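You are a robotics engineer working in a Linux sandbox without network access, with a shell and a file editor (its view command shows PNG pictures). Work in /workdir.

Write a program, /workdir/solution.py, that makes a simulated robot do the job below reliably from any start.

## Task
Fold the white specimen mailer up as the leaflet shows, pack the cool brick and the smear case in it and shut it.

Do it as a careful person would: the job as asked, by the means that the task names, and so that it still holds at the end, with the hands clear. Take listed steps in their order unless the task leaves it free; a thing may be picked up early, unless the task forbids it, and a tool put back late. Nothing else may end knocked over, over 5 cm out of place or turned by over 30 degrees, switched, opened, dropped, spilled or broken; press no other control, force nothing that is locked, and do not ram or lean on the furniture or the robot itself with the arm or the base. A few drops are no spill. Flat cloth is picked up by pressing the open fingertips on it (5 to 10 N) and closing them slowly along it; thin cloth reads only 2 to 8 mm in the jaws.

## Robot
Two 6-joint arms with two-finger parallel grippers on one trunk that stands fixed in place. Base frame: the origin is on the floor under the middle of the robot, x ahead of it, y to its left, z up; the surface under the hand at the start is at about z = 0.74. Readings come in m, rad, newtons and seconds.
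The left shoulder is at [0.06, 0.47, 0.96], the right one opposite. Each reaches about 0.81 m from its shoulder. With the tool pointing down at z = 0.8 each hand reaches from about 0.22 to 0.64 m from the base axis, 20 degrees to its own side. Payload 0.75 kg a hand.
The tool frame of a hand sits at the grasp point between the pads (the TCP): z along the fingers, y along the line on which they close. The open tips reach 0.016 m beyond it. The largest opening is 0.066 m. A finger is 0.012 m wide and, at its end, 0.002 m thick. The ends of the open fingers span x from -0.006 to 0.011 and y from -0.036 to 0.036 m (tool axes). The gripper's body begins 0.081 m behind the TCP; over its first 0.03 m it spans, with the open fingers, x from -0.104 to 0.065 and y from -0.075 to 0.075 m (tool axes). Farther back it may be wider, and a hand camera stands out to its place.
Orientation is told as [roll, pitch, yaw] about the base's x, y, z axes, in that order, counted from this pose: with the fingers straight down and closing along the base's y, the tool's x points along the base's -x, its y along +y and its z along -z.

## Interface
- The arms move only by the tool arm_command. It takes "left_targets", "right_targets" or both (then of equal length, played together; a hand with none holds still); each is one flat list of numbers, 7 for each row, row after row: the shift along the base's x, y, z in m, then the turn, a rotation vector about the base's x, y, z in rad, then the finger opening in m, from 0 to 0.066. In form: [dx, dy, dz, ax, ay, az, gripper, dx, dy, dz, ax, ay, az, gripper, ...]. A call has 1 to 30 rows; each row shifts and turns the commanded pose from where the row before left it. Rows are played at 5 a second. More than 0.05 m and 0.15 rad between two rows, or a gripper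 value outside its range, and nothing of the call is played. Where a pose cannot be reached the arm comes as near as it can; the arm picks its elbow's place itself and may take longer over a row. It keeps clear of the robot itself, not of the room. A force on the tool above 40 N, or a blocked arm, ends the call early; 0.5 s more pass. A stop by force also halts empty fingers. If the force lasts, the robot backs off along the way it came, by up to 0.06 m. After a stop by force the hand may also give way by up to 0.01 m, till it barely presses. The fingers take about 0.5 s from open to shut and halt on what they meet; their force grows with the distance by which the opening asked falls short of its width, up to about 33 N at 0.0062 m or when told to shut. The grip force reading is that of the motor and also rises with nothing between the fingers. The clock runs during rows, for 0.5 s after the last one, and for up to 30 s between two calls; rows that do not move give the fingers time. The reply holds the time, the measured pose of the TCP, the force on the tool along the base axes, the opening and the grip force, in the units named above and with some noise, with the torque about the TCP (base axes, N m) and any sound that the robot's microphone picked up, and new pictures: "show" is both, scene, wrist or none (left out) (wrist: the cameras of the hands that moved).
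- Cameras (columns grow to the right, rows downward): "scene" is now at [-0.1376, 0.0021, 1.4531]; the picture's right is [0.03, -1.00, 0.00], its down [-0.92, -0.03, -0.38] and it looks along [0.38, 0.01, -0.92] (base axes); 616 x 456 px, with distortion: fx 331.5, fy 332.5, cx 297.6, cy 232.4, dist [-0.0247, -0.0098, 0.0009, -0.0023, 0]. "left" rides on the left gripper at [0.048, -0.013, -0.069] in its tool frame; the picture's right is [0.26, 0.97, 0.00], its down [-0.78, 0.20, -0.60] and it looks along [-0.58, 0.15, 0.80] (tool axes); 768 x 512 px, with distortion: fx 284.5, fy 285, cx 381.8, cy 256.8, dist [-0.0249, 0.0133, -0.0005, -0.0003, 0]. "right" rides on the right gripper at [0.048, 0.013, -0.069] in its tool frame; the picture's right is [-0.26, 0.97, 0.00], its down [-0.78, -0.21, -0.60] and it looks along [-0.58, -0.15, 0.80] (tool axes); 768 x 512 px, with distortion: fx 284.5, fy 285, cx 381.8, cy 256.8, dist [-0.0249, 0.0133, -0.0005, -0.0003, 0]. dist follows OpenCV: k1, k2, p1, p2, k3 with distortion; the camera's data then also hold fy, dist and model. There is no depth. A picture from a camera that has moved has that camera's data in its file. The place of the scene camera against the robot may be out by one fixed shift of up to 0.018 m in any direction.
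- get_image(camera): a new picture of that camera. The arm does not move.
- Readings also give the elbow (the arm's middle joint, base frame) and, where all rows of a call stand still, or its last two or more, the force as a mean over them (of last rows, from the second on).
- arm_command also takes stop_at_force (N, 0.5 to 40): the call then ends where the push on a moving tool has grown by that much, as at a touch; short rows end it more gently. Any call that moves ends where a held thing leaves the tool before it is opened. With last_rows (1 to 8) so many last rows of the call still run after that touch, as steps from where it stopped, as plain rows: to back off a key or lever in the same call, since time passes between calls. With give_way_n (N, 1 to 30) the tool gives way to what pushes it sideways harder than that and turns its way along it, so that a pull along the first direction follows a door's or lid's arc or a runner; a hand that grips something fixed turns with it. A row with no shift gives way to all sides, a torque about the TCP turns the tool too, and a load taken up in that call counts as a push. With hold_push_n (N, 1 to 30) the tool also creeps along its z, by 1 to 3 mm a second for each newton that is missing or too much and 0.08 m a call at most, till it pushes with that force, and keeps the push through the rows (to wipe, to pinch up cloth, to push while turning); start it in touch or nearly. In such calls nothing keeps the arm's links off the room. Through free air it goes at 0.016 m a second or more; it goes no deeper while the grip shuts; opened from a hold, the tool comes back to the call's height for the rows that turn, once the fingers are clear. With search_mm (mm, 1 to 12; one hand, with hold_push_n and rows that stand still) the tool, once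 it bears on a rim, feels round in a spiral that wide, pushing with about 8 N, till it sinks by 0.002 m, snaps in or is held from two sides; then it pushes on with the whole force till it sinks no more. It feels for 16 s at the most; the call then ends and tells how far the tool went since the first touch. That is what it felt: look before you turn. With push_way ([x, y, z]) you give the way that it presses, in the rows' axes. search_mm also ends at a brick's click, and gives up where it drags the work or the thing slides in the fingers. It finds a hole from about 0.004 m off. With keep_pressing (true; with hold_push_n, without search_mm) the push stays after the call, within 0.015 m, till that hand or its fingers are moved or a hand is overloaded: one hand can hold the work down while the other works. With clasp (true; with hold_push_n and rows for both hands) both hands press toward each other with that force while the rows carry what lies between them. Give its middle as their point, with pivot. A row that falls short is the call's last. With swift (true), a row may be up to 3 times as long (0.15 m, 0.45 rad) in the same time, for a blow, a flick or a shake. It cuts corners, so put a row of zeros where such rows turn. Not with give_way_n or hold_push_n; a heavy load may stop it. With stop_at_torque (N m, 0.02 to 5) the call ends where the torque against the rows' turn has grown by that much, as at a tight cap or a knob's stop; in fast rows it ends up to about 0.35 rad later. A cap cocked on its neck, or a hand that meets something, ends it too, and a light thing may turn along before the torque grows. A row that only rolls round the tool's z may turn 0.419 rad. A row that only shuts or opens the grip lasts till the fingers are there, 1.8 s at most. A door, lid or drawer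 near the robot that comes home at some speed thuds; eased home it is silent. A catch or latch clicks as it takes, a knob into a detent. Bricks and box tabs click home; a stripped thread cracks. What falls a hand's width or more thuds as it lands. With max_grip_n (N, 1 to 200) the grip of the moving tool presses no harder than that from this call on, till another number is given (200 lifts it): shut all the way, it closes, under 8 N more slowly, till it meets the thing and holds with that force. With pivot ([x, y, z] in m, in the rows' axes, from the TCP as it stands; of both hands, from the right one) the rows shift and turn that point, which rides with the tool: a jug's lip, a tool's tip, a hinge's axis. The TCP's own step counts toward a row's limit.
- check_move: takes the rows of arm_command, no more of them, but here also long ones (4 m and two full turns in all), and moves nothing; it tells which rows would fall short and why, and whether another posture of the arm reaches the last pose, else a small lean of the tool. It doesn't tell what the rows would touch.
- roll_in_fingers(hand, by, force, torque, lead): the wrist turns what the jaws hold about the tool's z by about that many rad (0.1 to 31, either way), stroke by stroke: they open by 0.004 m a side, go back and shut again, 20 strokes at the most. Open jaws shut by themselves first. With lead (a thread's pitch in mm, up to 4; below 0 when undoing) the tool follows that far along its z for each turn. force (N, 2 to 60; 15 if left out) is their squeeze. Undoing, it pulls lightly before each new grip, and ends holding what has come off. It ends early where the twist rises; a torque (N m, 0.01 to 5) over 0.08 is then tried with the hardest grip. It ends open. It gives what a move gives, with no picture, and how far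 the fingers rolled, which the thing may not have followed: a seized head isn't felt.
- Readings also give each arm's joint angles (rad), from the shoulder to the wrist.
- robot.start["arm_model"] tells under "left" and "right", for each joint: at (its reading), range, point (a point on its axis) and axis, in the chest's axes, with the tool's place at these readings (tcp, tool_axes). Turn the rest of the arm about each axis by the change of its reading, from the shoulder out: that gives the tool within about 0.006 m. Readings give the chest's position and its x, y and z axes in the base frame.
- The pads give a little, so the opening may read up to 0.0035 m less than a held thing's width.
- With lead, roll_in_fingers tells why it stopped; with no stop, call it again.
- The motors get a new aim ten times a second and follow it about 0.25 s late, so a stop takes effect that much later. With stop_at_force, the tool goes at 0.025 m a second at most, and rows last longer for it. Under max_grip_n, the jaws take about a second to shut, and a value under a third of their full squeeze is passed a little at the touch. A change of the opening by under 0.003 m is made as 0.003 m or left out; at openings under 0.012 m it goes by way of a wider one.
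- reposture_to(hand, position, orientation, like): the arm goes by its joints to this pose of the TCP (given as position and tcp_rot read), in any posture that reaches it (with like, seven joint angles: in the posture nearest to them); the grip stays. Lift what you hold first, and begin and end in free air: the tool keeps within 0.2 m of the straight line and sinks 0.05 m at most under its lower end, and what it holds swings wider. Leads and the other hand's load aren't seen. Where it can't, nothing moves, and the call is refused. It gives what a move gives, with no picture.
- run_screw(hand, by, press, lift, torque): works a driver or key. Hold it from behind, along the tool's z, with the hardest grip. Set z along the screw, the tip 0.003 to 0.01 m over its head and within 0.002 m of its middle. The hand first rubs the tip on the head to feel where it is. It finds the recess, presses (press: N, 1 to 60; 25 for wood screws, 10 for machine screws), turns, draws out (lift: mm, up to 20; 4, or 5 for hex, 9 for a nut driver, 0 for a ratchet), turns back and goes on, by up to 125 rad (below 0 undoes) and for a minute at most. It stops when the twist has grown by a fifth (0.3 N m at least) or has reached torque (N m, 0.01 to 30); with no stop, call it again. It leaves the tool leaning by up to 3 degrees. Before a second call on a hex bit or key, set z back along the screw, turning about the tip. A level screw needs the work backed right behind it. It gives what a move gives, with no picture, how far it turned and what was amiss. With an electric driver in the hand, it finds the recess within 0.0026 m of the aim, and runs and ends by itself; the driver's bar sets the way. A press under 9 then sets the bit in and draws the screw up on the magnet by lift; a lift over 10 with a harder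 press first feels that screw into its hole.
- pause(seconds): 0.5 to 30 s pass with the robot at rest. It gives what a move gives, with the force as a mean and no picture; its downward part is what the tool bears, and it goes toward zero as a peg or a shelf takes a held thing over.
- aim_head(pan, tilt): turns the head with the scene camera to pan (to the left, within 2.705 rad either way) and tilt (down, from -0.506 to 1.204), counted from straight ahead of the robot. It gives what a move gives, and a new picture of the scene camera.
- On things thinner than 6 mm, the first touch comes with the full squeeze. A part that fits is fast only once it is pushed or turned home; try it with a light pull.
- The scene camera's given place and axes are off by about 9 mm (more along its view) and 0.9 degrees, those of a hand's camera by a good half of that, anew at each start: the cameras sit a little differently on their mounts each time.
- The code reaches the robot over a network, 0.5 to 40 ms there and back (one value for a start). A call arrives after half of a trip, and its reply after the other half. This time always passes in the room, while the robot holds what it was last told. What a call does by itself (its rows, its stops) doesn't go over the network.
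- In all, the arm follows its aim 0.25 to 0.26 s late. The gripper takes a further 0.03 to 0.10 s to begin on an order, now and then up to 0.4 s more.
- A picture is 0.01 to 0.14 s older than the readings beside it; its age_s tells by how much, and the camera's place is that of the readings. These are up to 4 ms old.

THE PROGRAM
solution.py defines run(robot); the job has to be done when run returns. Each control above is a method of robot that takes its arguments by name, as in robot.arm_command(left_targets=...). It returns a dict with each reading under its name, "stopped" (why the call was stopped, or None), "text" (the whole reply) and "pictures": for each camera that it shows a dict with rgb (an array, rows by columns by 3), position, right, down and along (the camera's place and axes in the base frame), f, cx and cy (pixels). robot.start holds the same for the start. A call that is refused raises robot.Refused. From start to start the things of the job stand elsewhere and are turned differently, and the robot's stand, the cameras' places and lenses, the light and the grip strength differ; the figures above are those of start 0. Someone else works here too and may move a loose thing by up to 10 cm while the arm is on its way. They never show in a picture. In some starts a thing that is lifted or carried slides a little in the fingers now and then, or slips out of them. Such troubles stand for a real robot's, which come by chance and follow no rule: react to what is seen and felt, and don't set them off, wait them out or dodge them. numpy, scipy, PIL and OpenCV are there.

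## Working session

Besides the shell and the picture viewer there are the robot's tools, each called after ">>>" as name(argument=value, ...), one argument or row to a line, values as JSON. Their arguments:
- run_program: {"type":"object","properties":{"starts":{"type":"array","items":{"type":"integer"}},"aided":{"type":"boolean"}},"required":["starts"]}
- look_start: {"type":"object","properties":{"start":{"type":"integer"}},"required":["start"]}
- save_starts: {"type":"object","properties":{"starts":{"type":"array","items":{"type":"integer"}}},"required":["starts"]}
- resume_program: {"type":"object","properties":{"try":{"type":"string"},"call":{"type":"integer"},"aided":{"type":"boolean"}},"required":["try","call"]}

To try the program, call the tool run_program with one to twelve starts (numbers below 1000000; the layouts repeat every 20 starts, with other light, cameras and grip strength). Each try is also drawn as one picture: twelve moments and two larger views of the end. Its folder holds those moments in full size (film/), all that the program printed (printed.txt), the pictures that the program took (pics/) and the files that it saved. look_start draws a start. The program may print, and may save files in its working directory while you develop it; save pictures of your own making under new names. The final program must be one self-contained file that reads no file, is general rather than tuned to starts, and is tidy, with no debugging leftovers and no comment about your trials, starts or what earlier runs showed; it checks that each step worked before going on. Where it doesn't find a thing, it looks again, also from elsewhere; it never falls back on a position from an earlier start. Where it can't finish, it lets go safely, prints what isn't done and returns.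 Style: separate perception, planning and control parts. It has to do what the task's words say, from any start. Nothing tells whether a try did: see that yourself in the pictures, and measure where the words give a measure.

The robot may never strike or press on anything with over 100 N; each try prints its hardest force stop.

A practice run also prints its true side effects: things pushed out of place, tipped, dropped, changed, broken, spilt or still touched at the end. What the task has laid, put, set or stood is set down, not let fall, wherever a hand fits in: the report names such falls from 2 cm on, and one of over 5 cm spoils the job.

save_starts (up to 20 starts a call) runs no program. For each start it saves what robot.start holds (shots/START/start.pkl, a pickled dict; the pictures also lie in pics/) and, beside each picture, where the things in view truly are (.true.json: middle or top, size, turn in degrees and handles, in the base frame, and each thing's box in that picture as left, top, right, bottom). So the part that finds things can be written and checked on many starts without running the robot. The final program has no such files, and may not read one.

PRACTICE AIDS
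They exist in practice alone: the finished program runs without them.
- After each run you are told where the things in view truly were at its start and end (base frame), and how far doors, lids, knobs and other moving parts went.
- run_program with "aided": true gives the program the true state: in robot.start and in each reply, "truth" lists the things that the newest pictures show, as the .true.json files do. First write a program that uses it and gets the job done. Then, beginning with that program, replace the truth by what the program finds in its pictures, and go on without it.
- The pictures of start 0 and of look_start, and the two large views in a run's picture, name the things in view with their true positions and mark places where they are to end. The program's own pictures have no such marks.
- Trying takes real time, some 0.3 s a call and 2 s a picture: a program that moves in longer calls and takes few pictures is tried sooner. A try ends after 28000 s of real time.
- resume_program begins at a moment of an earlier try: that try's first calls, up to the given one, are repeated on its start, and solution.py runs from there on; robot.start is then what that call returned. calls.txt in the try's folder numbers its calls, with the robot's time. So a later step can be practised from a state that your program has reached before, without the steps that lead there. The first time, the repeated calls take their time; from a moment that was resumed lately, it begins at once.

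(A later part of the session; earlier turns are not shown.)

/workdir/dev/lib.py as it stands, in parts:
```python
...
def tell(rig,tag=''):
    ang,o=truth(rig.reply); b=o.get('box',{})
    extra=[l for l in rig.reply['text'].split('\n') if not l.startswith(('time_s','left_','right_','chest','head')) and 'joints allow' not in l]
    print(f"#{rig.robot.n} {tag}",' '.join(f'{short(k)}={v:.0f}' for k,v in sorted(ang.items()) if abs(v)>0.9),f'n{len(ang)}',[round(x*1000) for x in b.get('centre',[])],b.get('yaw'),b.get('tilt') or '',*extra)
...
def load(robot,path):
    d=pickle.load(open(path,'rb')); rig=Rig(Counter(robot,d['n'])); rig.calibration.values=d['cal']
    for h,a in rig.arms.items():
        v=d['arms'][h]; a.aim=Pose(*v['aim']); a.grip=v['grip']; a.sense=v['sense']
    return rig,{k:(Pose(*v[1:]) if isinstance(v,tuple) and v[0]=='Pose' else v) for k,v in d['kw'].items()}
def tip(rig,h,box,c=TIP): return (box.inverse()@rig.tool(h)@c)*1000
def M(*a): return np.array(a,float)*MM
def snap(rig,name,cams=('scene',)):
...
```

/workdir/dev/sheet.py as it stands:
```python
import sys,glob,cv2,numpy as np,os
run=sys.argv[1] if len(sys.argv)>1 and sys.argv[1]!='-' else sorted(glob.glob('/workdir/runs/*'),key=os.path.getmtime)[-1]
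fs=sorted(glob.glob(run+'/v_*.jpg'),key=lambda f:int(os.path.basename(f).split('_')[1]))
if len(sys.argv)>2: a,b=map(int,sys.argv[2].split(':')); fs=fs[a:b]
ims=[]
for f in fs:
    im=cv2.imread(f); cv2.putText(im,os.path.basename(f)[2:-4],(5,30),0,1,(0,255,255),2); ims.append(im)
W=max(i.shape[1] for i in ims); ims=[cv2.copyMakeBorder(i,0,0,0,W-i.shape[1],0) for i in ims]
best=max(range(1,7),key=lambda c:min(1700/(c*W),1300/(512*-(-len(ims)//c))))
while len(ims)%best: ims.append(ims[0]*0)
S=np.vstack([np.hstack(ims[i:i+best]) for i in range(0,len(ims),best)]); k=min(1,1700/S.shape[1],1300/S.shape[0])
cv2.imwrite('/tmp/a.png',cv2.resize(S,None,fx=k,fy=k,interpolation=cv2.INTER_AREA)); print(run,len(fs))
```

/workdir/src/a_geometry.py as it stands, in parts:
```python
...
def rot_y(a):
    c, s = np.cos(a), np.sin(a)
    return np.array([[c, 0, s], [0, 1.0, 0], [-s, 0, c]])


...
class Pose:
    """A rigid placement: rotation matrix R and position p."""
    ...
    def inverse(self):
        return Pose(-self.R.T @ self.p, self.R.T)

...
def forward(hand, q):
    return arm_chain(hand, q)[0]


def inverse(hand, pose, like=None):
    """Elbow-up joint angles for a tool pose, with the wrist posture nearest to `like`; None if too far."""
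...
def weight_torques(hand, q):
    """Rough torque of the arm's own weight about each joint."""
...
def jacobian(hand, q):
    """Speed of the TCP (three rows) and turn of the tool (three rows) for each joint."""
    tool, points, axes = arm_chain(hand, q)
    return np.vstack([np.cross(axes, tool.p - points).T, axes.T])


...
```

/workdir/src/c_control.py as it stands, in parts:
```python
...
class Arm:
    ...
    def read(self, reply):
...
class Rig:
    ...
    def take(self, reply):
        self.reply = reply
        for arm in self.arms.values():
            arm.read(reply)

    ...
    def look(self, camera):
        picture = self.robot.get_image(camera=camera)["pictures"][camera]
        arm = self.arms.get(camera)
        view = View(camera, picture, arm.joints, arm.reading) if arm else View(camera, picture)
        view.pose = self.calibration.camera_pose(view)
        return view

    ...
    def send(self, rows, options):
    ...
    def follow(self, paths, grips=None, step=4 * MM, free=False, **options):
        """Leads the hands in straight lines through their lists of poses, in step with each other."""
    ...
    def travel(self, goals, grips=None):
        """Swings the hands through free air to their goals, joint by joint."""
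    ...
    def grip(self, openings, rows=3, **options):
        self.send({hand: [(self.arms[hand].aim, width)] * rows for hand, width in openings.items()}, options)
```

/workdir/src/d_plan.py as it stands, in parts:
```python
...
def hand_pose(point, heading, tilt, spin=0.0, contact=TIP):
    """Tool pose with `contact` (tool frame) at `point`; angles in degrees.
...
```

```bash
cd /workdir && cat > solution.py <<'EOF'
exec(open('/workdir/dev/lib.py').read())
def run(robot):
    rig,kw=load(robot,'/workdir/runs/006_start12/s0.pkl'); B=kw['blank']
    W=0.066; C=M(-1,-33.5,16.5)
    L=lambda *p: B@hand_pose(M(*p),-90,30,180)
    def R(u,w,lean=0):
        P=hand_pose(M(0,0,0),90,10,-180,C); P=Pose(M(u,-45,w),rot_y(np.radians(lean)))@P
        return B@P
    rig.travel({'left':L(20,60,100),'right':R(-122,100)},{'right':W})
    rig.follow({'left':[L(20,60,22)],'right':[R(-122,20,-6)]},step=0.01,free=True)
    rig.follow({'left':[L(20,60,10)],'right':[R(-122,8,-6)]},step=0.004,free=True)
    snap(rig,'a',('scene','left'))
    for zl,z in ((7,5),(4,3),(2,2),(1,1),(1,0.5)):
        rig.follow({'left':[L(20,60,zl)],'right':[R(-122,z,-6)]},step=0.002)
        print(z,tip(rig,'left',B),rig.arms['left'].force,tip(rig,'right',B,C),rig.arms['right'].force)
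    def go(u,z,lean=-6):
        rig.follow({'right':[R(u,z,lean)]},step=0.002)
        tell(rig,f"{u:.0f},{z:.0f} {tip(rig,'right',B,C)} {rig.arms['right'].force}")
    for u in (-119,-117,-115,-113,-111): go(u,0.5)
    for a in (3,6,10,15,20,25,30,35,40,50,60):
        t=np.radians(a); go(-56.5-54.5*np.cos(t)-np.sin(t),1.4+54.5*np.sin(t)-np.cos(t))
        if a in (20,): snap(rig,'up',('scene','left'))
    snap(rig,'up',('scene','left'))
    go(-110,60)
    rig.take(rig.robot.pause(seconds=5)); tell(rig)
EOF
```

```text
(no output)
```

>>> resume_program(
  try="runs/006_start12",
  call=49,
  aided=true,
)

```text
start 12: the program ran to its end; ended at 130 s after 32 calls; force stops 0; side effects: none; picture: runs/012_start12/film.png
truly, at the start (base frame, m): white specimen mailer middle [0.336, 0.004, 0.741], turned -88.0 degrees; cool brick middle [0.305, 0.377, 0.748], turned -115.0 degrees; white specimen mailer inside top [0.34, 0.004, 0.743], turned -88.0 degrees; smear case middle [0.434, -0.285, 0.748], turned 118.0 degrees; white specimen mailer left inner wall middle [0.328, 0.195, 0.741], turned to 0.0 degrees (shut 90.0, open 0.0); white specimen mailer left wall top middle [0.329, 0.164, 0.741], turned to 0.0 degrees (shut 90.0, open 0.0); white specimen mailer left outer wall middle [0.331, 0.131, 0.741], turned to -0.0 degrees (shut 90.0, open 0.0); white specimen mailer left back ear middle [0.415, 0.127, 0.741], turned to 0.0 degrees (shut 90.0, open 0.0); white specimen mailer left front ear middle [0.247, 0.12, 0.741], turned to -0.0 degrees (shut 90.0, open 0.0); white specimen mailer left lid wing middle [0.502, 0.119, 0.741], turned to 0.0 degrees (shut 90.0, open 0.0); white specimen mailer right front ear middle [0.257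, -0.119, 0.741], turned to -0.0 degrees (shut 90.0, open 0.0); white specimen mailer back wall middle [0.421, 0.007, 0.741], turned to -0.0 degrees (shut 90.0, open 0.0); white specimen mailer right outer wall middle [0.341, -0.123, 0.741], turned to -0.0 degrees (shut 90.0, open 0.0); white specimen mailer front wall middle [0.251, 0.0, 0.741], turned to 0.0 degrees (shut 90.0, open 0.0); white specimen mailer right wall top middle [0.342, -0.156, 0.741], turned to 0.0 degrees (shut 90.0, open 0.0); white specimen mailer right inner wall middle [0.344, -0.188, 0.741], turned to 0.0 degrees (shut 90.0, open 0.0)
truly, at the end (base frame, m): white specimen mailer middle [0.336, 0.004, 0.741], turned -88.0 degrees; cool brick middle [0.305, 0.377, 0.748], turned -115.0 degrees; white specimen mailer inside top [0.34, 0.004, 0.743], turned -88.0 degrees; smear case middle [0.434, -0.285, 0.748], turned 118.0 degrees; white specimen mailer left outer wall middle [0.331, 0.131, 0.741], turned to -0.0 degrees (shut 90.0, open 0.0); white specimen mailer left back ear middle [0.415, 0.127, 0.741], turned to 0.0 degrees (shut 90.0, open 0.0); white specimen mailer back wall middle [0.421, 0.007, 0.741], turned to -0.0 degrees (shut 90.0, open 0.0); white specimen mailer left wall top middle [0.329, 0.164, 0.741], turned to 0.0 degrees (shut 90.0, open 0.0); white specimen mailer front wall middle [0.251, 0.0, 0.741], turned to 0.0 degrees (shut 90.0, open 0.0); white specimen mailer left front ear middle [0.247, 0.12, 0.741], turned to -0.0 degrees (shut 90.0, open 0.0); white specimen mailer right front ear middle [0.257, -0.119, 0.741], turned to -0.0 degrees (shut 90.0, open 0.0); white specimen mailer left inner wall middle [0.328, 0.195, 0.741], turned to 0.0 degrees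 (shut 90.0, open 0.0); white specimen mailer right outer wall middle [0.341, -0.123, 0.741], turned to -0.0 degrees (shut 90.0, open 0.0); white specimen mailer left lid wing middle [0.502, 0.119, 0.741], turned to 0.0 degrees (shut 90.0, open 0.0); white specimen mailer lid middle [0.505, 0.011, 0.741], turned to -0.0 degrees (shut 90.0, open 0.0); white specimen mailer right wall top middle [0.342, -0.156, 0.741], turned to 0.0 degrees (shut 90.0, open 0.0)
truly, parts that move: white specimen mailer left inner wall turns from 90 (shut) to 0 (open) degrees: 0 at the start, 0 to 0 on the way, 0 at the end; white specimen mailer left wall top turns from 90 (shut) to 0 (open) degrees: 0 at the start, 0 to 0 on the way, 0 at the end; white specimen mailer left outer wall turns from 90 (shut) to 0 (open) degrees: -0 at the start, -0 to -0 on the way, -0 at the end; white specimen mailer left back ear turns from 90 (shut) to 0 (open) degrees: 0 at the start, 0 to 0 on the way, 0 at the end; white specimen mailer left front ear turns from 90 (shut) to 0 (open) degrees: -0 at the start, -0 to -0 on the way, -0 at the end; white specimen mailer left lid wing turns from 90 (shut) to 0 (open) degrees: 0 at the start, 0 to 0 on the way, 0 at the end; white specimen mailer right front ear turns from 90 (shut) to 0 (open) degrees: -0 at the start, -0 to -0 on the way, -0 at the end; white specimen mailer back wall turns from 90 (shut) to 0 (open) degrees: -0 at the start, -0 to -0 on the way, -0 at the end
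5 [20.66 58.48  9.65] [-0.5  1.1  2.2] [-121.4   -42.8    12.82] [-0.4 -1.1  1.7]
3 [20.6  57.7   9.14] [-1.8  2.8  1.8] [-120.4   -40.94   13.16] [-1.3 -3.1  0.9]
2 [21.76 56.24 10.2 ] [-1.3  2.1  0. ] [-119.24  -39.15   13.68] [-2.2 -2.1  1.8]
1 [22.94 55.75 11.06] [-1.5  0.3 -0.8] [-117.64  -37.62   13.68] [-1.2 -2.3  1.5]
0.5 [23.43 54.65 12.02] [ 0.6 -0.8 -0.9] [-115.39  -37.1    14.04] [-1.  -2.3  0.2]
#60 -119,0 [-114.88  -36.53   14.82] [0.2 1.  0.9]  n12 [336, 4, 741] -88.0 
#61 -117,0 [-113.72  -36.69   14.44] [-0.2 -1.8  2.1]  n12 [336, 4, 741] -88.0 
#62 -115,0 [-113.38  -38.31   14.27] [-0.6 -1.1  0.5]  n12 [336, 4, 741] -88.0 
#63 -113,0 [-108.72  -34.76   16.27] [-1.3 -3.3  1.1]  n12 [336, 4, 741] -88.0 
#64 -111,0 [-108.94  -35.77   15.54] [ 0.1 -0.1  1.1]  n12 [336, 4, 741] -88.0 
#65 -111,3 [-108.63  -38.39   14.78] [1.1 1.  0.1]  n12 [336, 4, 741] -88.0 
#66 -111,6 [-110.55  -39.3    14.01] [ 1.4  3.3 -1.6]  n12 [336, 4, 741] -88.0 
#67 -110,10 [-111.63  -40.68   13.89] [ 1.3  4.2 -2.1]  n12 [336, 4, 741] -88.0 
#68 -109,15 [-105.27  -35.07   31.65] [ 0.1  1.2 -2.9]  n12 [336, 4, 741] -88.0 
#69 -108,19 [-106.5   -37.44   30.83] [0.4 1.  1.5]  n12 [336, 4, 741] -88.0 
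#72 -106,24 [-106.89  -40.42   30.34] [-0.1 -1.  -1.3]  n12 [336, 4, 741] -88.0 
#73 -104,28 [-103.41  -37.64   33.79] [-0.3 -0.4 -2.4]  n12 [336, 4, 741] -88.0 
#74 -102,32 [-102.88  -39.23   34.79] [ 2.   4.  -3.5]  n12 [336, 4, 741] -88.0 
#75 -99,36 [-98.17 -37.94  47.92] [ 0.6  0.4 -2.9]  n12 [336, 4, 741] -88.0 
#76 -92,43 [-89.92 -35.19  55.06] [-2.  -2.8  0.5]  n12 [336, 4, 741] -88.0 
#77 -85,48 [-81.45 -35.19  60.21] [-0.3 -1.7 -0.5]  n12 [336, 4, 741] -88.0 
#80 -110,60 [-108.37  -35.71   75.43] [ 1.1  2.6 -2.3]  n12 [336, 4, 741] -88.0 
#81   n12 [336, 4, 741] -88.0
```

```bash
cd /workdir && python dev/sheet.py; head -c 1500 runs/012_start12/printed.txt; grep -v "arm_command$" runs/012_start12/calls.txt | tail -n 8
```

```text
/workdir/runs/012_start12 3
5 [20.66 58.48  9.65] [-0.5  1.1  2.2] [-121.4   -42.8    12.82] [-0.4 -1.1  1.7]
3 [20.6  57.7   9.14] [-1.8  2.8  1.8] [-120.4   -40.94   13.16] [-1.3 -3.1  0.9]
2 [21.76 56.24 10.2 ] [-1.3  2.1  0. ] [-119.24  -39.15   13.68] [-2.2 -2.1  1.8]
1 [22.94 55.75 11.06] [-1.5  0.3 -0.8] [-117.64  -37.62   13.68] [-1.2 -2.3  1.5]
0.5 [23.43 54.65 12.02] [ 0.6 -0.8 -0.9] [-115.39  -37.1    14.04] [-1.  -2.3  0.2]
#60 -119,0 [-114.88  -36.53   14.82] [0.2 1.  0.9]  n12 [336, 4, 741] -88.0 
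#61 -117,0 [-113.72  -36.69   14.44] [-0.2 -1.8  2.1]  n12 [336, 4, 741] -88.0 
#62 -115,0 [-113.38  -38.31   14.27] [-0.6 -1.1  0.5]  n12 [336, 4, 741] -88.0 
#63 -113,0 [-108.72  -34.76   16.27] [-1.3 -3.3  1.1]  n12 [336, 4, 741] -88.0 
#64 -111,0 [-108.94  -35.77   15.54] [ 0.1 -0.1  1.1]  n12 [336, 4, 741] -88.0 
#65 -111,3 [-108.63  -38.39   14.78] [1.1 1.  0.1]  n12 [336, 4, 741] -88.0 
#66 -111,6 [-110.55  -39.3    14.01] [ 1.4  3.3 -1.6]  n12 [336, 4, 741] -88.0 
#67 -110,10 [-111.63  -40.68   13.89] [ 1.3  4.2 -2.1]  n12 [336, 4, 741] -88.0 
#68 -109,15 [-105.27  -35.07   31.65] [ 0.1  1.2 -2.9]  n12 [336, 4, 741] -88.0 
#69 -108,19 [-106.5   -37.44   30.83] [0.4 1.  1.5]  n12 [336, 4, 741] -88.0 
#72 -106,24 [-106.89  -40.42   30.34] [-0.1 -1.  -1.3]  n12 [336, 4, 741] -88.0 
#73 -104,28 [-103.41  -37.64   33.79] [-0.3 -0.4 -2.4]  n12 [336, 4, 741] -88.0 
#74 -102,32 [-102.88  -39.23   34.79] [ 2.   4.  -3.5]  n12 [336, 4, 741] -88.0 
#75 -99,36 [-98.17 -37.94  47.92] [ 0.6  0.4 -2.9] 48 74.8 s get_image
53 84.8 s get_image
54 84.8 s get_image
70 111.4 s get_image
71 111.4 s get_image
78 120.7 s get_image
79 120.7 s get_image
81 129.8 s pause
```

View /tmp/a.png

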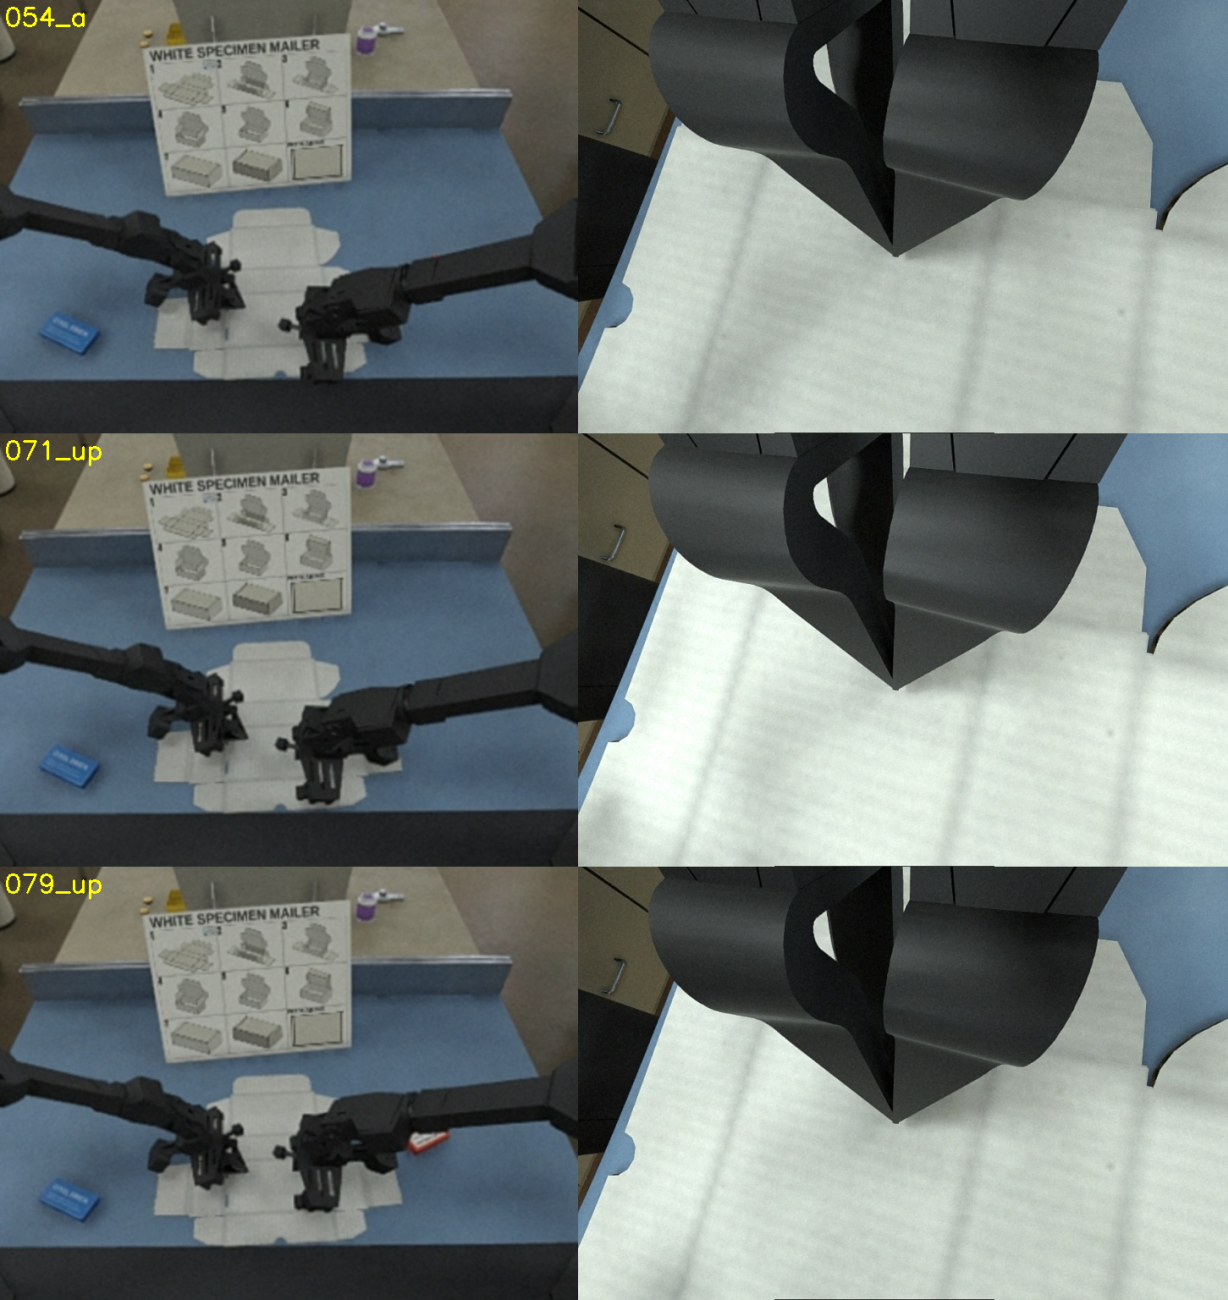

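```bash
cd /workdir && sed -i "s/ and 'joints allow' not in l//" dev/lib.py && cat > solution.py <<'EOF'
exec(open('/workdir/dev/lib.py').read())
def run(robot):
    rig,kw=load(robot,'/workdir/runs/006_start12/s0.pkl'); B=kw['blank']
    W=0.03; C=M(4,-16,16.5)
    L=lambda z: B@hand_pose(M(85,20,z),-90,30,180)
    R=lambda v,z,t=3: B@hand_pose(M(80,v,z),90,t,-90,C)
    rig.travel({'left':L(100),'right':R(-155,100)},{'right':W})
    rig.follow({'left':[L(22)],'right':[R(-155,20)]},step=0.01,free=True)
    rig.follow({'left':[L(10)],'right':[R(-155,8)]},step=0.004,free=True)
    rig.look('scene')
    for zl,z in ((7,5),(4,3),(2,2),(1,1),(1,0.5)):
        rig.follow({'left':[L(zl)],'right':[R(-155,z)]},step=0.002)
        print(z,tip(rig,'left',B),rig.arms['left'].force,tip(rig,'right',B,C),rig.arms['right'].force)
    def go(u,z,t=3):
        rig.follow({'right':[R(u,z,t)]},step=0.002)
        tell(rig,f"{u:.0f},{z:.0f} {tip(rig,'right',B,C)} {rig.arms['right'].force}")
    for u in (-151,-148,-145): go(u,0.5)
    for a in (3,6,10,15,20,25,30,35,40,50,60,70,80,90):
        t=np.radians(a); go(-94.8-50*np.cos(t)-np.sin(t),1.4+50*np.sin(t)-np.cos(t),3+a/3)
        if a in (30,): snap(rig,'up',('scene','right'))
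    snap(rig,'up',('scene','right'))
    go(-110,50,33);go(-130,50,33);go(-160,60,33)
    rig.take(rig.robot.pause(seconds=5)); tell(rig)
EOF
```

```text
(no output)
```

>>> resume_program(
  try="runs/006_start12",
  call=49,
  aided=true,
)

```text
start 12: the program ran to its end; ended at 126 s after 34 calls; force stops 0; side effects: post box back is still touched; picture: runs/013_start12/film.png
truly, at the start (base frame, m): white specimen mailer middle [0.336, 0.004, 0.741], turned -88.0 degrees; cool brick middle [0.305, 0.377, 0.748], turned -115.0 degrees; white specimen mailer inside top [0.34, 0.004, 0.743], turned -88.0 degrees; smear case middle [0.434, -0.285, 0.748], turned 118.0 degrees; white specimen mailer left inner wall middle [0.328, 0.195, 0.741], turned to 0.0 degrees (shut 90.0, open 0.0); white specimen mailer left wall top middle [0.329, 0.164, 0.741], turned to 0.0 degrees (shut 90.0, open 0.0); white specimen mailer left outer wall middle [0.331, 0.131, 0.741], turned to -0.0 degrees (shut 90.0, open 0.0); white specimen mailer left back ear middle [0.415, 0.127, 0.741], turned to 0.0 degrees (shut 90.0, open 0.0); white specimen mailer left front ear middle [0.247, 0.12, 0.741], turned to -0.0 degrees (shut 90.0, open 0.0); white specimen mailer left lid wing middle [0.502, 0.119, 0.741], turned to 0.0 degrees (shut 90.0, open 0.0); white specimen mailer right front ear middle [0.257, -0.119, 0.741], turned to -0.0 degrees (shut 90.0, open 0.0); white specimen mailer back wall middle [0.421, 0.007, 0.741], turned to -0.0 degrees (shut 90.0, open 0.0); white specimen mailer right outer wall middle [0.341, -0.123, 0.741], turned to -0.0 degrees (shut 90.0, open 0.0); white specimen mailer front wall middle [0.251, 0.0, 0.741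], turned to 0.0 degrees (shut 90.0, open 0.0); white specimen mailer right wall top middle [0.342, -0.156, 0.741], turned to 0.0 degrees (shut 90.0, open 0.0); white specimen mailer right inner wall middle [0.344, -0.188, 0.741], turned to 0.0 degrees (shut 90.0, open 0.0)
truly, at the end (base frame, m): white specimen mailer middle [0.338, 0.002, 0.742], turned -87.0 degrees; cool brick middle [0.305, 0.377, 0.748], turned -115.0 degrees; white specimen mailer inside top [0.342, 0.002, 0.743], turned -87.0 degrees; smear case middle [0.434, -0.285, 0.748], turned 118.0 degrees; white specimen mailer back wall middle [0.423, 0.006, 0.741], turned to -0.0 degrees (shut 90.0, open 0.0); white specimen mailer right back ear middle [0.427, -0.113, 0.742], turned to 0.0 degrees (shut 90.0, open 0.0); white specimen mailer left back ear middle [0.416, 0.126, 0.742], turned to 0.0 degrees (shut 90.0, open 0.0); white specimen mailer lid middle [0.507, 0.01, 0.742], turned to 0.0 degrees (shut 90.0, open 0.0); white specimen mailer left lid wing middle [0.502, 0.119, 0.742], turned to 0.0 degrees (shut 90.0, open 0.0); white specimen mailer right wall top middle [0.345, -0.157, 0.742], turned to -0.0 degrees (shut 90.0, open 0.0); white specimen mailer right outer wall middle [0.344, -0.125, 0.742], turned to -0.0 degrees (shut 90.0, open 0.0); white specimen mailer right inner wall middle [0.347, -0.189, 0.742], turned to 0.0 degrees (shut 90.0, open 0.0); white specimen mailer right lid wing middle [0.513, -0.098, 0.742], turned to 0.0 degrees (shut 90.0, open 0.0); white specimen mailer left outer wall middle [0.331, 0.13, 0.742], turned to 0.0 degrees (shut 90.0, open 0.0); white specimen mailer left wall top middle [0.33, 0.162, 0.742], turned to -0.0 degrees (shut 90.0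, open 0.0); white specimen mailer tuck flap middle [0.587, 0.014, 0.742], turned to -0.0 degrees (shut 90.0, open 0.0)
truly, parts that move: white specimen mailer left inner wall turns from 90 (shut) to 0 (open) degrees: 0 at the start, 0 to 0 on the way, 0 at the end; white specimen mailer left wall top turns from 90 (shut) to 0 (open) degrees: 0 at the start, 0 to 0 on the way, -0 at the end; white specimen mailer left outer wall turns from 90 (shut) to 0 (open) degrees: -0 at the start, -0 to -0 on the way, 0 at the end; white specimen mailer left back ear turns from 90 (shut) to 0 (open) degrees: 0 at the start, 0 to 0 on the way, 0 at the end; white specimen mailer left front ear turns from 90 (shut) to 0 (open) degrees: -0 at the start, -0 to -0 on the way, -0 at the end; white specimen mailer left lid wing turns from 90 (shut) to 0 (open) degrees: 0 at the start, 0 to 0 on the way, 0 at the end; white specimen mailer right front ear turns from 90 (shut) to 0 (open) degrees: -0 at the start, -0 to -0 on the way, -0 at the end; white specimen mailer back wall turns from 90 (shut) to 0 (open) degrees: -0 at the start, -0 to -0 on the way, -0 at the end
 84.75 -149.86    2.15] [ 4.5  0.5 -1.8]  n12 [337, 2, 742] -87.0  right joints allow a turn about the tool's z of: [2.443, -3.665]
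#63 -145,6 [  85.7  -149.47    4.8 ] [ 4.4  1.7 -3.1] RBE=4 n12 [338, 2, 742] -87.0  right joints allow a turn about the tool's z of: [2.443, -3.665]
#64 -144,9 [  86.   -149.39    7.75] [ 5.3  1.5 -3.1] RBE=7 n12 [338, 2, 742] -87.0  right joints allow a turn about the tool's z of: [2.443, -3.665]
#65 -143,13 [  81.39 -141.68   14.28] [ 4.4  3.6 -1.7]  n12 [338, 2, 742] -87.0  right joints allow a turn about the tool's z of: [2.443, -3.491]
#66 -142,18 [  81.05 -141.16   17.65] [ 4.   4.2 -2.3]  n12 [338, 2, 742] -87.0  right joints allow a turn about the tool's z of: [2.443, -3.491]
#67 -141,22 [  82.1  -140.37   22.15] [ 4.3  3.6 -2.5]  n12 [338, 2, 742] -87.0  right joints allow a turn about the tool's z of: [2.443, -3.491]
#68 -139,26 [  82.15 -137.35   26.8 ] [ 3.9  4.4 -2.1]  n12 [338, 2, 742] -87.0  right joints allow a turn about the tool's z of: [2.618, -3.491]
#71 -136,29 [  82.15 -136.41   31.  ] [ 4.2  2.9 -2.5]  n12 [338, 2, 742] -87.0  right joints allow a turn about the tool's z of: [2.618, -3.491]
#72 -134,33 [  82.24 -133.5    34.64] [ 3.7  4.  -2.3]  n12 [338, 2, 742] -87.0  right joints allow a turn about the tool's z of: [2.618, -3.316]
#73 -128,39 [  81.9  -127.4    40.43] [ 4.4  4.1 -3.4]  n12 [338, 2, 742] -87.0  right joints allow a turn about the tool's z of: [2.618, -3.316]
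#74 -121,44 [  82.29 -120.99   44.81] [ 3.4  3.7 -1.9]  n12 [338, 2, 742] -87.0  right joints allow a turn about the tool's z of: [2.793, -3.316]
#75 -113,48 [  81.72 -113.34   47.81] [ 5.   4.  -2.8]  n12 [338, 2, 742] -87.0  right joints allow a turn about the tool's z of: [2.793, -3.142]
#76 -104,50 [  82.68 -104.67   52.43] [ 4.3  2.8 -2.4]  n12 [338, 2, 742] -87.0  right joints allow a turn about the tool's z of: [2.967, -3.142]
#77 -96,51 [ 81.65 -96.22  51.48] [0.7 0.6 2.5]  n12 [338, 2, 742] -87.0  right joints allow a turn about the tool's z of: [2.967, -2.967]
#80 -110,50 [  81.55 -109.77   50.52] [ 3.9  3.4 -3. ]  n12 [338, 2, 742] -87.0  right joints allow a turn about the tool's z of: [2.967, -2.967]
#81 -130,50 [  81.42 -129.33   49.91] [ 3.   2.5 -2.6]  n12 [338, 2, 742] -87.0  right joints allow a turn about the tool's z of: [3.142, -2.967]
#82 -160,60 [  81.97 -159.42   59.29] [ 3.3  1.9 -2.3]  n12 [338, 2, 742] -87.0  right joints allow a turn about the tool's z of: [3.142, -2.793]
#83   n12 [338, 2, 742] -87.0
```

```bash
cd /workdir && sed -i "s/'chest','head'))\]/'chest','head')) and 'joints allow' not in l]/" dev/lib.py && grep -n "extra=" dev/lib.py && cat > solution.py <<'EOF'
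exec(open('/workdir/dev/lib.py').read())
def run(robot):
    rig,kw=load(robot,'/workdir/runs/006_start12/s0.pkl'); B=kw['blank']
    P={'left':lambda z: B@hand_pose(M(-20,270,z),-90,10,90),'right':lambda z: B@hand_pose(M(150,-180,z),90,15,-90)}
    rig.travel({h:P[h](80) for h in HANDS})
    rig.follow({h:[P[h](22)] for h in HANDS},step=0.01,free=True)
    rig.follow({h:[P[h](8)] for h in HANDS},step=0.004,free=True)
    rig.follow({h:[P[h](-6)] for h in HANDS},step=0.002)
    q0={h:inverse(h,rig.arms[h].aim,rig.arms[h].joints) for h in HANDS}
    rng=np.random.default_rng(0); log=[]
    for k in range(60):
        d={h:rng.uniform(-1,1,6)*(0.015,0.006,0.008,0.03,0.03,0.03) for h in HANDS}
        rig.send({h:[(forward(h,q0[h]+d[h]),0)]*4 for h in HANDS},{})
        if rig.reply['stopped']: print(rig.reply['text']); break
        log.append({h:(q0[h]+d[h],rig.arms[h].joints,np.r_[rig.reply[h+'_contact_force'],rig.reply[h+'_torque']]) for h in HANDS})
    pickle.dump(log,open('log.pkl','wb'))
    print(rig.reply['text'])
    rig.follow({h:[P[h](30)] for h in HANDS},step=0.01)
    r=robot.check_move(right_targets=[-0.27,0.12,-0.02,0,0,0,0.0]); print(r['text'])
EOF
```

```text
24:    extra=[l for l in rig.reply['text'].split('\n') if not l.startswith(('time_s','left_','right_','chest','head')) and 'joints allow' not in l]
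```

>>> resume_program(
  try="runs/006_start12",
  call=49,
)

```text
start 12: the program ran to its end; ended at 89 s after 7 calls; force stops 1, the hardest at 45 N; side effects: none; picture: runs/014_start12/film.png
truly, at the start (base frame, m): white specimen mailer middle [0.336, 0.004, 0.741], turned -88.0 degrees; cool brick middle [0.305, 0.377, 0.748], turned -115.0 degrees; white specimen mailer inside top [0.34, 0.004, 0.743], turned -88.0 degrees; smear case middle [0.434, -0.285, 0.748], turned 118.0 degrees; white specimen mailer left inner wall middle [0.328, 0.195, 0.741], turned to 0.0 degrees (shut 90.0, open 0.0); white specimen mailer left wall top middle [0.329, 0.164, 0.741], turned to 0.0 degrees (shut 90.0, open 0.0); white specimen mailer left outer wall middle [0.331, 0.131, 0.741], turned to -0.0 degrees (shut 90.0, open 0.0); white specimen mailer left back ear middle [0.415, 0.127, 0.741], turned to 0.0 degrees (shut 90.0, open 0.0); white specimen mailer left front ear middle [0.247, 0.12, 0.741], turned to -0.0 degrees (shut 90.0, open 0.0); white specimen mailer left lid wing middle [0.502, 0.119, 0.741], turned to 0.0 degrees (shut 90.0, open 0.0); white specimen mailer right front ear middle [0.257, -0.119, 0.741], turned to -0.0 degrees (shut 90.0, open 0.0); white specimen mailer back wall middle [0.421, 0.007, 0.741], turned to -0.0 degrees (shut 90.0, open 0.0); white specimen mailer right outer wall middle [0.341, -0.123, 0.741], turned to -0.0 degrees (shut 90.0, open 0.0); white specimen mailer front wall middle [0.251, 0.0, 0.741], turned to 0.0 degrees (shut 90.0, open 0.0); white specimen mailer right wall top middle [0.342, -0.156, 0.741], turned to 0.0 degrees (shut 90.0, open 0.0); white specimen mailer right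 inner wall middle [0.344, -0.188, 0.741], turned to 0.0 degrees (shut 90.0, open 0.0)
truly, at the end (base frame, m): white specimen mailer middle [0.336, 0.004, 0.741], turned -88.0 degrees; cool brick middle [0.305, 0.377, 0.748], turned -115.0 degrees; white specimen mailer inside top [0.34, 0.004, 0.743], turned -88.0 degrees; smear case middle [0.434, -0.285, 0.748], turned 118.0 degrees; white specimen mailer right lid wing middle [0.511, -0.097, 0.741], turned to 0.0 degrees (shut 90.0, open 0.0); white specimen mailer left inner wall middle [0.328, 0.195, 0.741], turned to 0.0 degrees (shut 90.0, open 0.0); white specimen mailer right back ear middle [0.425, -0.112, 0.741], turned to 0.0 degrees (shut 90.0, open 0.0); white specimen mailer left wall top middle [0.329, 0.164, 0.741], turned to 0.0 degrees (shut 90.0, open 0.0); white specimen mailer left outer wall middle [0.331, 0.131, 0.741], turned to -0.0 degrees (shut 90.0, open 0.0); white specimen mailer right inner wall middle [0.344, -0.188, 0.741], turned to 0.0 degrees (shut 90.0, open 0.0); white specimen mailer right wall top middle [0.342, -0.156, 0.741], turned to 0.0 degrees (shut 90.0, open 0.0); white specimen mailer left front ear middle [0.247, 0.12, 0.741], turned to -0.0 degrees (shut 90.0, open 0.0); white specimen mailer right outer wall middle [0.341, -0.123, 0.741], turned to -0.0 degrees (shut 90.0, open 0.0); white specimen mailer lid middle [0.505, 0.011, 0.741], turned to -0.0 degrees (shut 90.0, open 0.0); white specimen mailer left back ear middle [0.415, 0.127, 0.741], turned to 0.0 degrees (shut 90.0, open 0.0); white specimen mailer back wall middle [0.421, 0.007, 0.741], turned to -0.0 degrees (shut 90.0, open 0.0)
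truly, parts that move: white specimen mailer left inner wall turns from 90 (shut) to 0 (open) degrees: 0 at the start, 0 to 0 on the way, 0 at the end; white specimen mailer left wall top turns from 90 (shut) to 0 (open) degrees: 0 at the start, 0 to 0 on the way, 0 at the end; white specimen mailer left outer wall turns from 90 (shut) to 0 (open) degrees: -0 at the start, -0 to -0 on the way, -0 at the end; white specimen mailer left back ear turns from 90 (shut) to 0 (open) degrees: 0 at the start, 0 to 0 on the way, 0 at the end; white specimen mailer left front ear turns from 90 (shut) to 0 (open) degrees: -0 at the start, -0 to -0 on the way, -0 at the end; white specimen mailer left lid wing turns from 90 (shut) to 0 (open) degrees: 0 at the start, 0 to 0 on the way, 0 at the end; white specimen mailer right front ear turns from 90 (shut) to 0 (open) degrees: -0 at the start, -0 to -0 on the way, -0 at the end; white specimen mailer back wall turns from 90 (shut) to 0 (open) degrees: -0 at the start, -0 to -0 on the way, -0 at the end
time_s: 87.3
left_position: [0.31, 0.2738, 0.7567]
left_tcp_rot: [-0.172, 0.002, 0.017]
left_contact_force: [0.5, -0.6, -1.0]
left_torque: [-0.05, -0.13, 0.02]
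left_width: 0.0
left_grip_force: 0.1
left_joint angles: [0.574, 0.356, 0.0, 2.311, 0.375, 0.405, 0.251]
left_elbow: [0.1949, 0.383, 1.2199]
right_position: [0.4989, -0.1753, 0.7562]
right_tcp_rot: [0.271, -0.004, 0.068]
right_contact_force: [-1.1, -0.6, 6.3]
right_torque: [0.08, -0.04, 0.0]
right_width: 0.0
right_grip_force: 23.5
right_joint angles: [0.499, 0.813, 0.0, 1.375, 0.325, 0.86, 0.229]
right_elbow: [0.287, -0.3461, 1.1231]
left joints allow a turn about the tool's z of: [3.316, -2.793]
right joints allow a turn about the tool's z of: [2.793, -3.316]
chest position: [-0.0001, 0.0001, 0.9599]
chest axes: [[1.0, 0.0, 0.0001], [0.0, 1.0, 0.0], [-0.0001, 0.0, 1.0]]
head pan, tilt: [-0.002, 0.949]
stops so far: 1, the hardest at 45 N
stopped in row 2 (left hand): the force on the tool passed its limit at 45 N (the readings are from after the stop); the commanded pose is now the measured one
time_s: 87.3
left_position: [0.31, 0.2738, 0.7567]
left_tcp_rot: [-0.172, 0.002, 0.017]
left_contact_force: [0.5, -0.6, -1.0]
left_torque: [-0.05, -0.13, 0.02]
left_width: 0.0
left_grip_force: 0.1
left_joint angles: [0.574, 0.356, 0.0, 2.311, 0.375, 0.405, 0.251]
left_elbow: [0.1949, 0.383, 1.2199]
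right_position: [0.4989, -0.1753, 0.7562]
right_tcp_rot: [0.271, -0.004, 0.068]
right_contact_force: [-1.1, -0.6, 6.3]
right_torque: [0.08, -0.04, 0.0]
right_width: 0.0
right_grip_force: 23.5
right_joint angles: [0.499, 0.813, 0.0, 1.375, 0.325, 0.86, 0.229]
right_elbow: [0.287, -0.3461, 1.1231]
left joints allow a turn about the tool's z of: [3.316, -2.793]
right joints allow a turn about the tool's z of: [2.793, -3.316]
chest position: [-0.0001, 0.0001, 0.9599]
chest axes: [[1.0, 0.0, 0.0001], [0.0, 1.0, 0.0], [-0.0001, 0.0, 1.0]]
head pan, tilt: [-0.002, 0.949]
stops so far: 1, the hardest at 45 N
stopped in row 2 (left hand): the force on the tool passed its limit at 45 N (the readings are from after the stop); the commanded pose is now the measured one
every row is in reach
```

```bash
cd /workdir && cat > /tmp/t.py <<'EOF'
exec(open('/workdir/dev/lib.py').read())
import os
log=pickle.load(open(sorted(glob.glob('runs/*/log.pkl'),key=os.path.getmtime)[-1],'rb'))
for h in HANDS:
    e=np.array([l[h][0]-l[h][1] for l in log]); tau=np.array([jacobian(h,l[h][1]).T@l[h][2] for l in log])
    print(h,weight_torques(h,log[0][h][1]))
    for j in range(6):
        a,b=np.polyfit(tau[:,j],e[:,j],1); print(j,'kp',round(-1/a,1),'off mrad',round(b*1e3,1),'res',round(np.std(e[:,j]-a*tau[:,j]-b)*1e3,2),'range',round(np.ptp(e[:,j])*1e3,1),round(tau[:,j].mean(),2))
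EOF
python /tmp/t.py
```

```text
Traceback (most recent call last):
  File "/tmp/t.py", line 6, in <module>
    print(h,weight_torques(h,log[0][h][1]))
                             ~~~^^^
IndexError: list index out of range
```

```bash
cd /workdir && sed -i 's/P\[h\](-6)/P[h](-2 if h=="left" else -5)/; s/(0.015,0.006,0.008,0.03,0.03,0.03)/(0.012,0.003,0.004,0.02,0.015,0.03)/; s/^    print(rig.reply\[.text.\])$//' solution.py && sed -i 's/r=robot.check_move.*/r=robot.check_move(right_targets=[-0.30,0.12,-0.03,0,0,0,0.0]); print(r["text"])/' solution.py
```

```text
(no output)
```

>>> resume_program(
  try="runs/006_start12",
  call=49,
)

```text
start 12: the program ran to its end; ended at 168 s after 66 calls; force stops 0; side effects: none; picture: runs/015_start12/film.png
truly, at the start (base frame, m): white specimen mailer middle [0.336, 0.004, 0.741], turned -88.0 degrees; cool brick middle [0.305, 0.377, 0.748], turned -115.0 degrees; white specimen mailer inside top [0.34, 0.004, 0.743], turned -88.0 degrees; smear case middle [0.434, -0.285, 0.748], turned 118.0 degrees; white specimen mailer left inner wall middle [0.328, 0.195, 0.741], turned to 0.0 degrees (shut 90.0, open 0.0); white specimen mailer left wall top middle [0.329, 0.164, 0.741], turned to 0.0 degrees (shut 90.0, open 0.0); white specimen mailer left outer wall middle [0.331, 0.131, 0.741], turned to -0.0 degrees (shut 90.0, open 0.0); white specimen mailer left back ear middle [0.415, 0.127, 0.741], turned to 0.0 degrees (shut 90.0, open 0.0); white specimen mailer left front ear middle [0.247, 0.12, 0.741], turned to -0.0 degrees (shut 90.0, open 0.0); white specimen mailer left lid wing middle [0.502, 0.119, 0.741], turned to 0.0 degrees (shut 90.0, open 0.0); white specimen mailer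 right front ear middle [0.257, -0.119, 0.741], turned to -0.0 degrees (shut 90.0, open 0.0); white specimen mailer back wall middle [0.421, 0.007, 0.741], turned to -0.0 degrees (shut 90.0, open 0.0); white specimen mailer right outer wall middle [0.341, -0.123, 0.741], turned to -0.0 degrees (shut 90.0, open 0.0); white specimen mailer front wall middle [0.251, 0.0, 0.741], turned to 0.0 degrees (shut 90.0, open 0.0); white specimen mailer right wall top middle [0.342, -0.156, 0.741], turned to 0.0 degrees (shut 90.0, open 0.0); white specimen mailer right inner wall middle [0.344, -0.188, 0.741], turned to 0.0 degrees (shut 90.0, open 0.0)
truly, at the end (base frame, m): white specimen mailer middle [0.336, 0.004, 0.741], turned -88.0 degrees; cool brick middle [0.305, 0.377, 0.748], turned -115.0 degrees; white specimen mailer inside top [0.34, 0.004, 0.743], turned -88.0 degrees; smear case middle [0.434, -0.285, 0.748], turned 118.0 degrees; white specimen mailer right lid wing middle [0.511, -0.097, 0.741], turned to 0.0 degrees (shut 90.0, open 0.0); white specimen mailer left inner wall middle [0.328, 0.195, 0.741], turned to 0.0 degrees (shut 90.0, open 0.0); white specimen mailer right back ear middle [0.425, -0.112, 0.741], turned to 0.0 degrees (shut 90.0, open 0.0); white specimen mailer left wall top middle [0.329, 0.164, 0.741], turned to 0.0 degrees (shut 90.0, open 0.0); white specimen mailer left outer wall middle [0.331, 0.131, 0.741], turned to -0.0 degrees (shut 90.0, open 0.0); white specimen mailer right inner wall middle [0.344, -0.188, 0.741], turned to 0.0 degrees (shut 90.0, open 0.0); white specimen mailer right wall top middle [0.342, -0.156, 0.741], turned to 0.0 degrees (shut 90.0, open 0.0); white specimen mailer right outer wall middle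 [0.341, -0.123, 0.741], turned to -0.0 degrees (shut 90.0, open 0.0); white specimen mailer left front ear middle [0.247, 0.12, 0.741], turned to -0.0 degrees (shut 90.0, open 0.0); white specimen mailer left back ear middle [0.415, 0.127, 0.741], turned to 0.0 degrees (shut 90.0, open 0.0); white specimen mailer lid middle [0.505, 0.011, 0.741], turned to -0.0 degrees (shut 90.0, open 0.0); white specimen mailer back wall middle [0.421, 0.007, 0.741], turned to -0.0 degrees (shut 90.0, open 0.0)
truly, parts that move: white specimen mailer left inner wall turns from 90 (shut) to 0 (open) degrees: 0 at the start, 0 to 0 on the way, 0 at the end; white specimen mailer left wall top turns from 90 (shut) to 0 (open) degrees: 0 at the start, 0 to 0 on the way, 0 at the end; white specimen mailer left outer wall turns from 90 (shut) to 0 (open) degrees: -0 at the start, -0 to -0 on the way, -0 at the end; white specimen mailer left back ear turns from 90 (shut) to 0 (open) degrees: 0 at the start, 0 to 0 on the way, 0 at the end; white specimen mailer left front ear turns from 90 (shut) to 0 (open) degrees: -0 at the start, -0 to -0 on the way, -0 at the end; white specimen mailer left lid wing turns from 90 (shut) to 0 (open) degrees: 0 at the start, 0 to 0 on the way, 0 at the end; white specimen mailer right front ear turns from 90 (shut) to 0 (open) degrees: -0 at the start, -0 to -0 on the way, -0 at the end; white specimen mailer back wall turns from 90 (shut) to 0 (open) degrees: -0 at the start, -0 to -0 on the way, -0 at the end
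right hand would fall short: row 1 (row 1: the arm would meet the robot's body; short by 0.006 m and 0.0 rad; no clear posture reaches the last pose from here; it does with the tool turned by [-0.192, 0.157, 0.035] rad about the base axes)
```

```bash
cd /workdir && python /tmp/t.py
```

```text
left [ 0.    5.32  1.87 -0.06  0.03 -0.  ]
0 kp 91.8 off mrad -1.5 res 3.63 range 24.3 -0.0
1 kp 1456.7 off mrad 0.8 res 1.63 range 7.0 -4.4
2 kp 856.1 off mrad -0.7 res 2.46 range 12.0 -0.19
3 kp 90.0 off mrad -11.5 res 6.37 range 30.6 0.06
4 kp 119.6 off mrad 1.6 res 4.01 range 27.8 0.91
5 kp 9.0 off mrad 9.5 res 7.97 range 46.2 0.01
right [ 0.    8.92  3.33 -0.18  0.06 -0.  ]
0 kp 102.3 off mrad 3.5 res 3.55 range 27.3 -0.38
1 kp 1271.5 off mrad -1.2 res 1.69 range 10.4 -5.95
2 kp 679.9 off mrad -2.4 res 2.8 range 15.2 -1.66
3 kp 54.0 off mrad 2.7 res 3.85 range 22.6 0.24
4 kp 115.2 off mrad 1.9 res 3.96 range 26.3 0.87
5 kp 15.5 off mrad -2.5 res 5.65 range 28.9 0.02
```

```bash
cd /workdir && cat > solution.py <<'EOF'
exec(open('/workdir/dev/lib.py').read())
def run(robot):
    rig,kw=load(robot,'/workdir/runs/006_start12/s0.pkl'); B=kw['blank']
    def CB(): return M(4,500*rig.arms['right'].width,16.5)
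    def CA(): return M(4,-500*rig.arms['right'].width,16.5)
    R=lambda v,z,t,w=66: B@hand_pose(M(80,v,z),90,t,-90,M(4,w/2,16.5))
    # hand leans over the parent: negative tilt with heading 90
    rig.travel({'right':R(-87,60,2)},{'right':OPEN})
    rig.follow({'right':[R(-87,22,2)]},step=0.01,free=True)
    rig.follow({'right':[R(-87,10,2)]},step=0.004,free=True)
    rig.look('scene')
    def st(t): a=rig.arms['right']; tell(rig,f"{t} B{tip(rig,'right',B,CB())} A{tip(rig,'right',B,CA())} F{a.force} w{a.width} g{rig.reply['right_grip_force']}")
    def go(v,z,t,w=66):
        rig.follow({'right':[R(v,z,t,w)]},step=0.002); st((v,z,t))
    for z in (5,2,0,-2): go(-87,z,2)
    rig.grip({'right':0.0},rows=6,max_grip_n=6); st('shut')
    w=rig.arms['right'].width*1000
    for t in (0,-3,-6,-10,-15,-20,-25,-30,-35,-40,-45):
        go(-87-(66-w)/2,-2,t,w)
        if t in (-10,-45): snap(rig,'up',('scene','right'))
    rig.grip({'right':OPEN},rows=4); st('open')
    go(-100,30,-45)
    rig.take(rig.robot.pause(seconds=5)); tell(rig)
EOF
```

```text
(no output)
```

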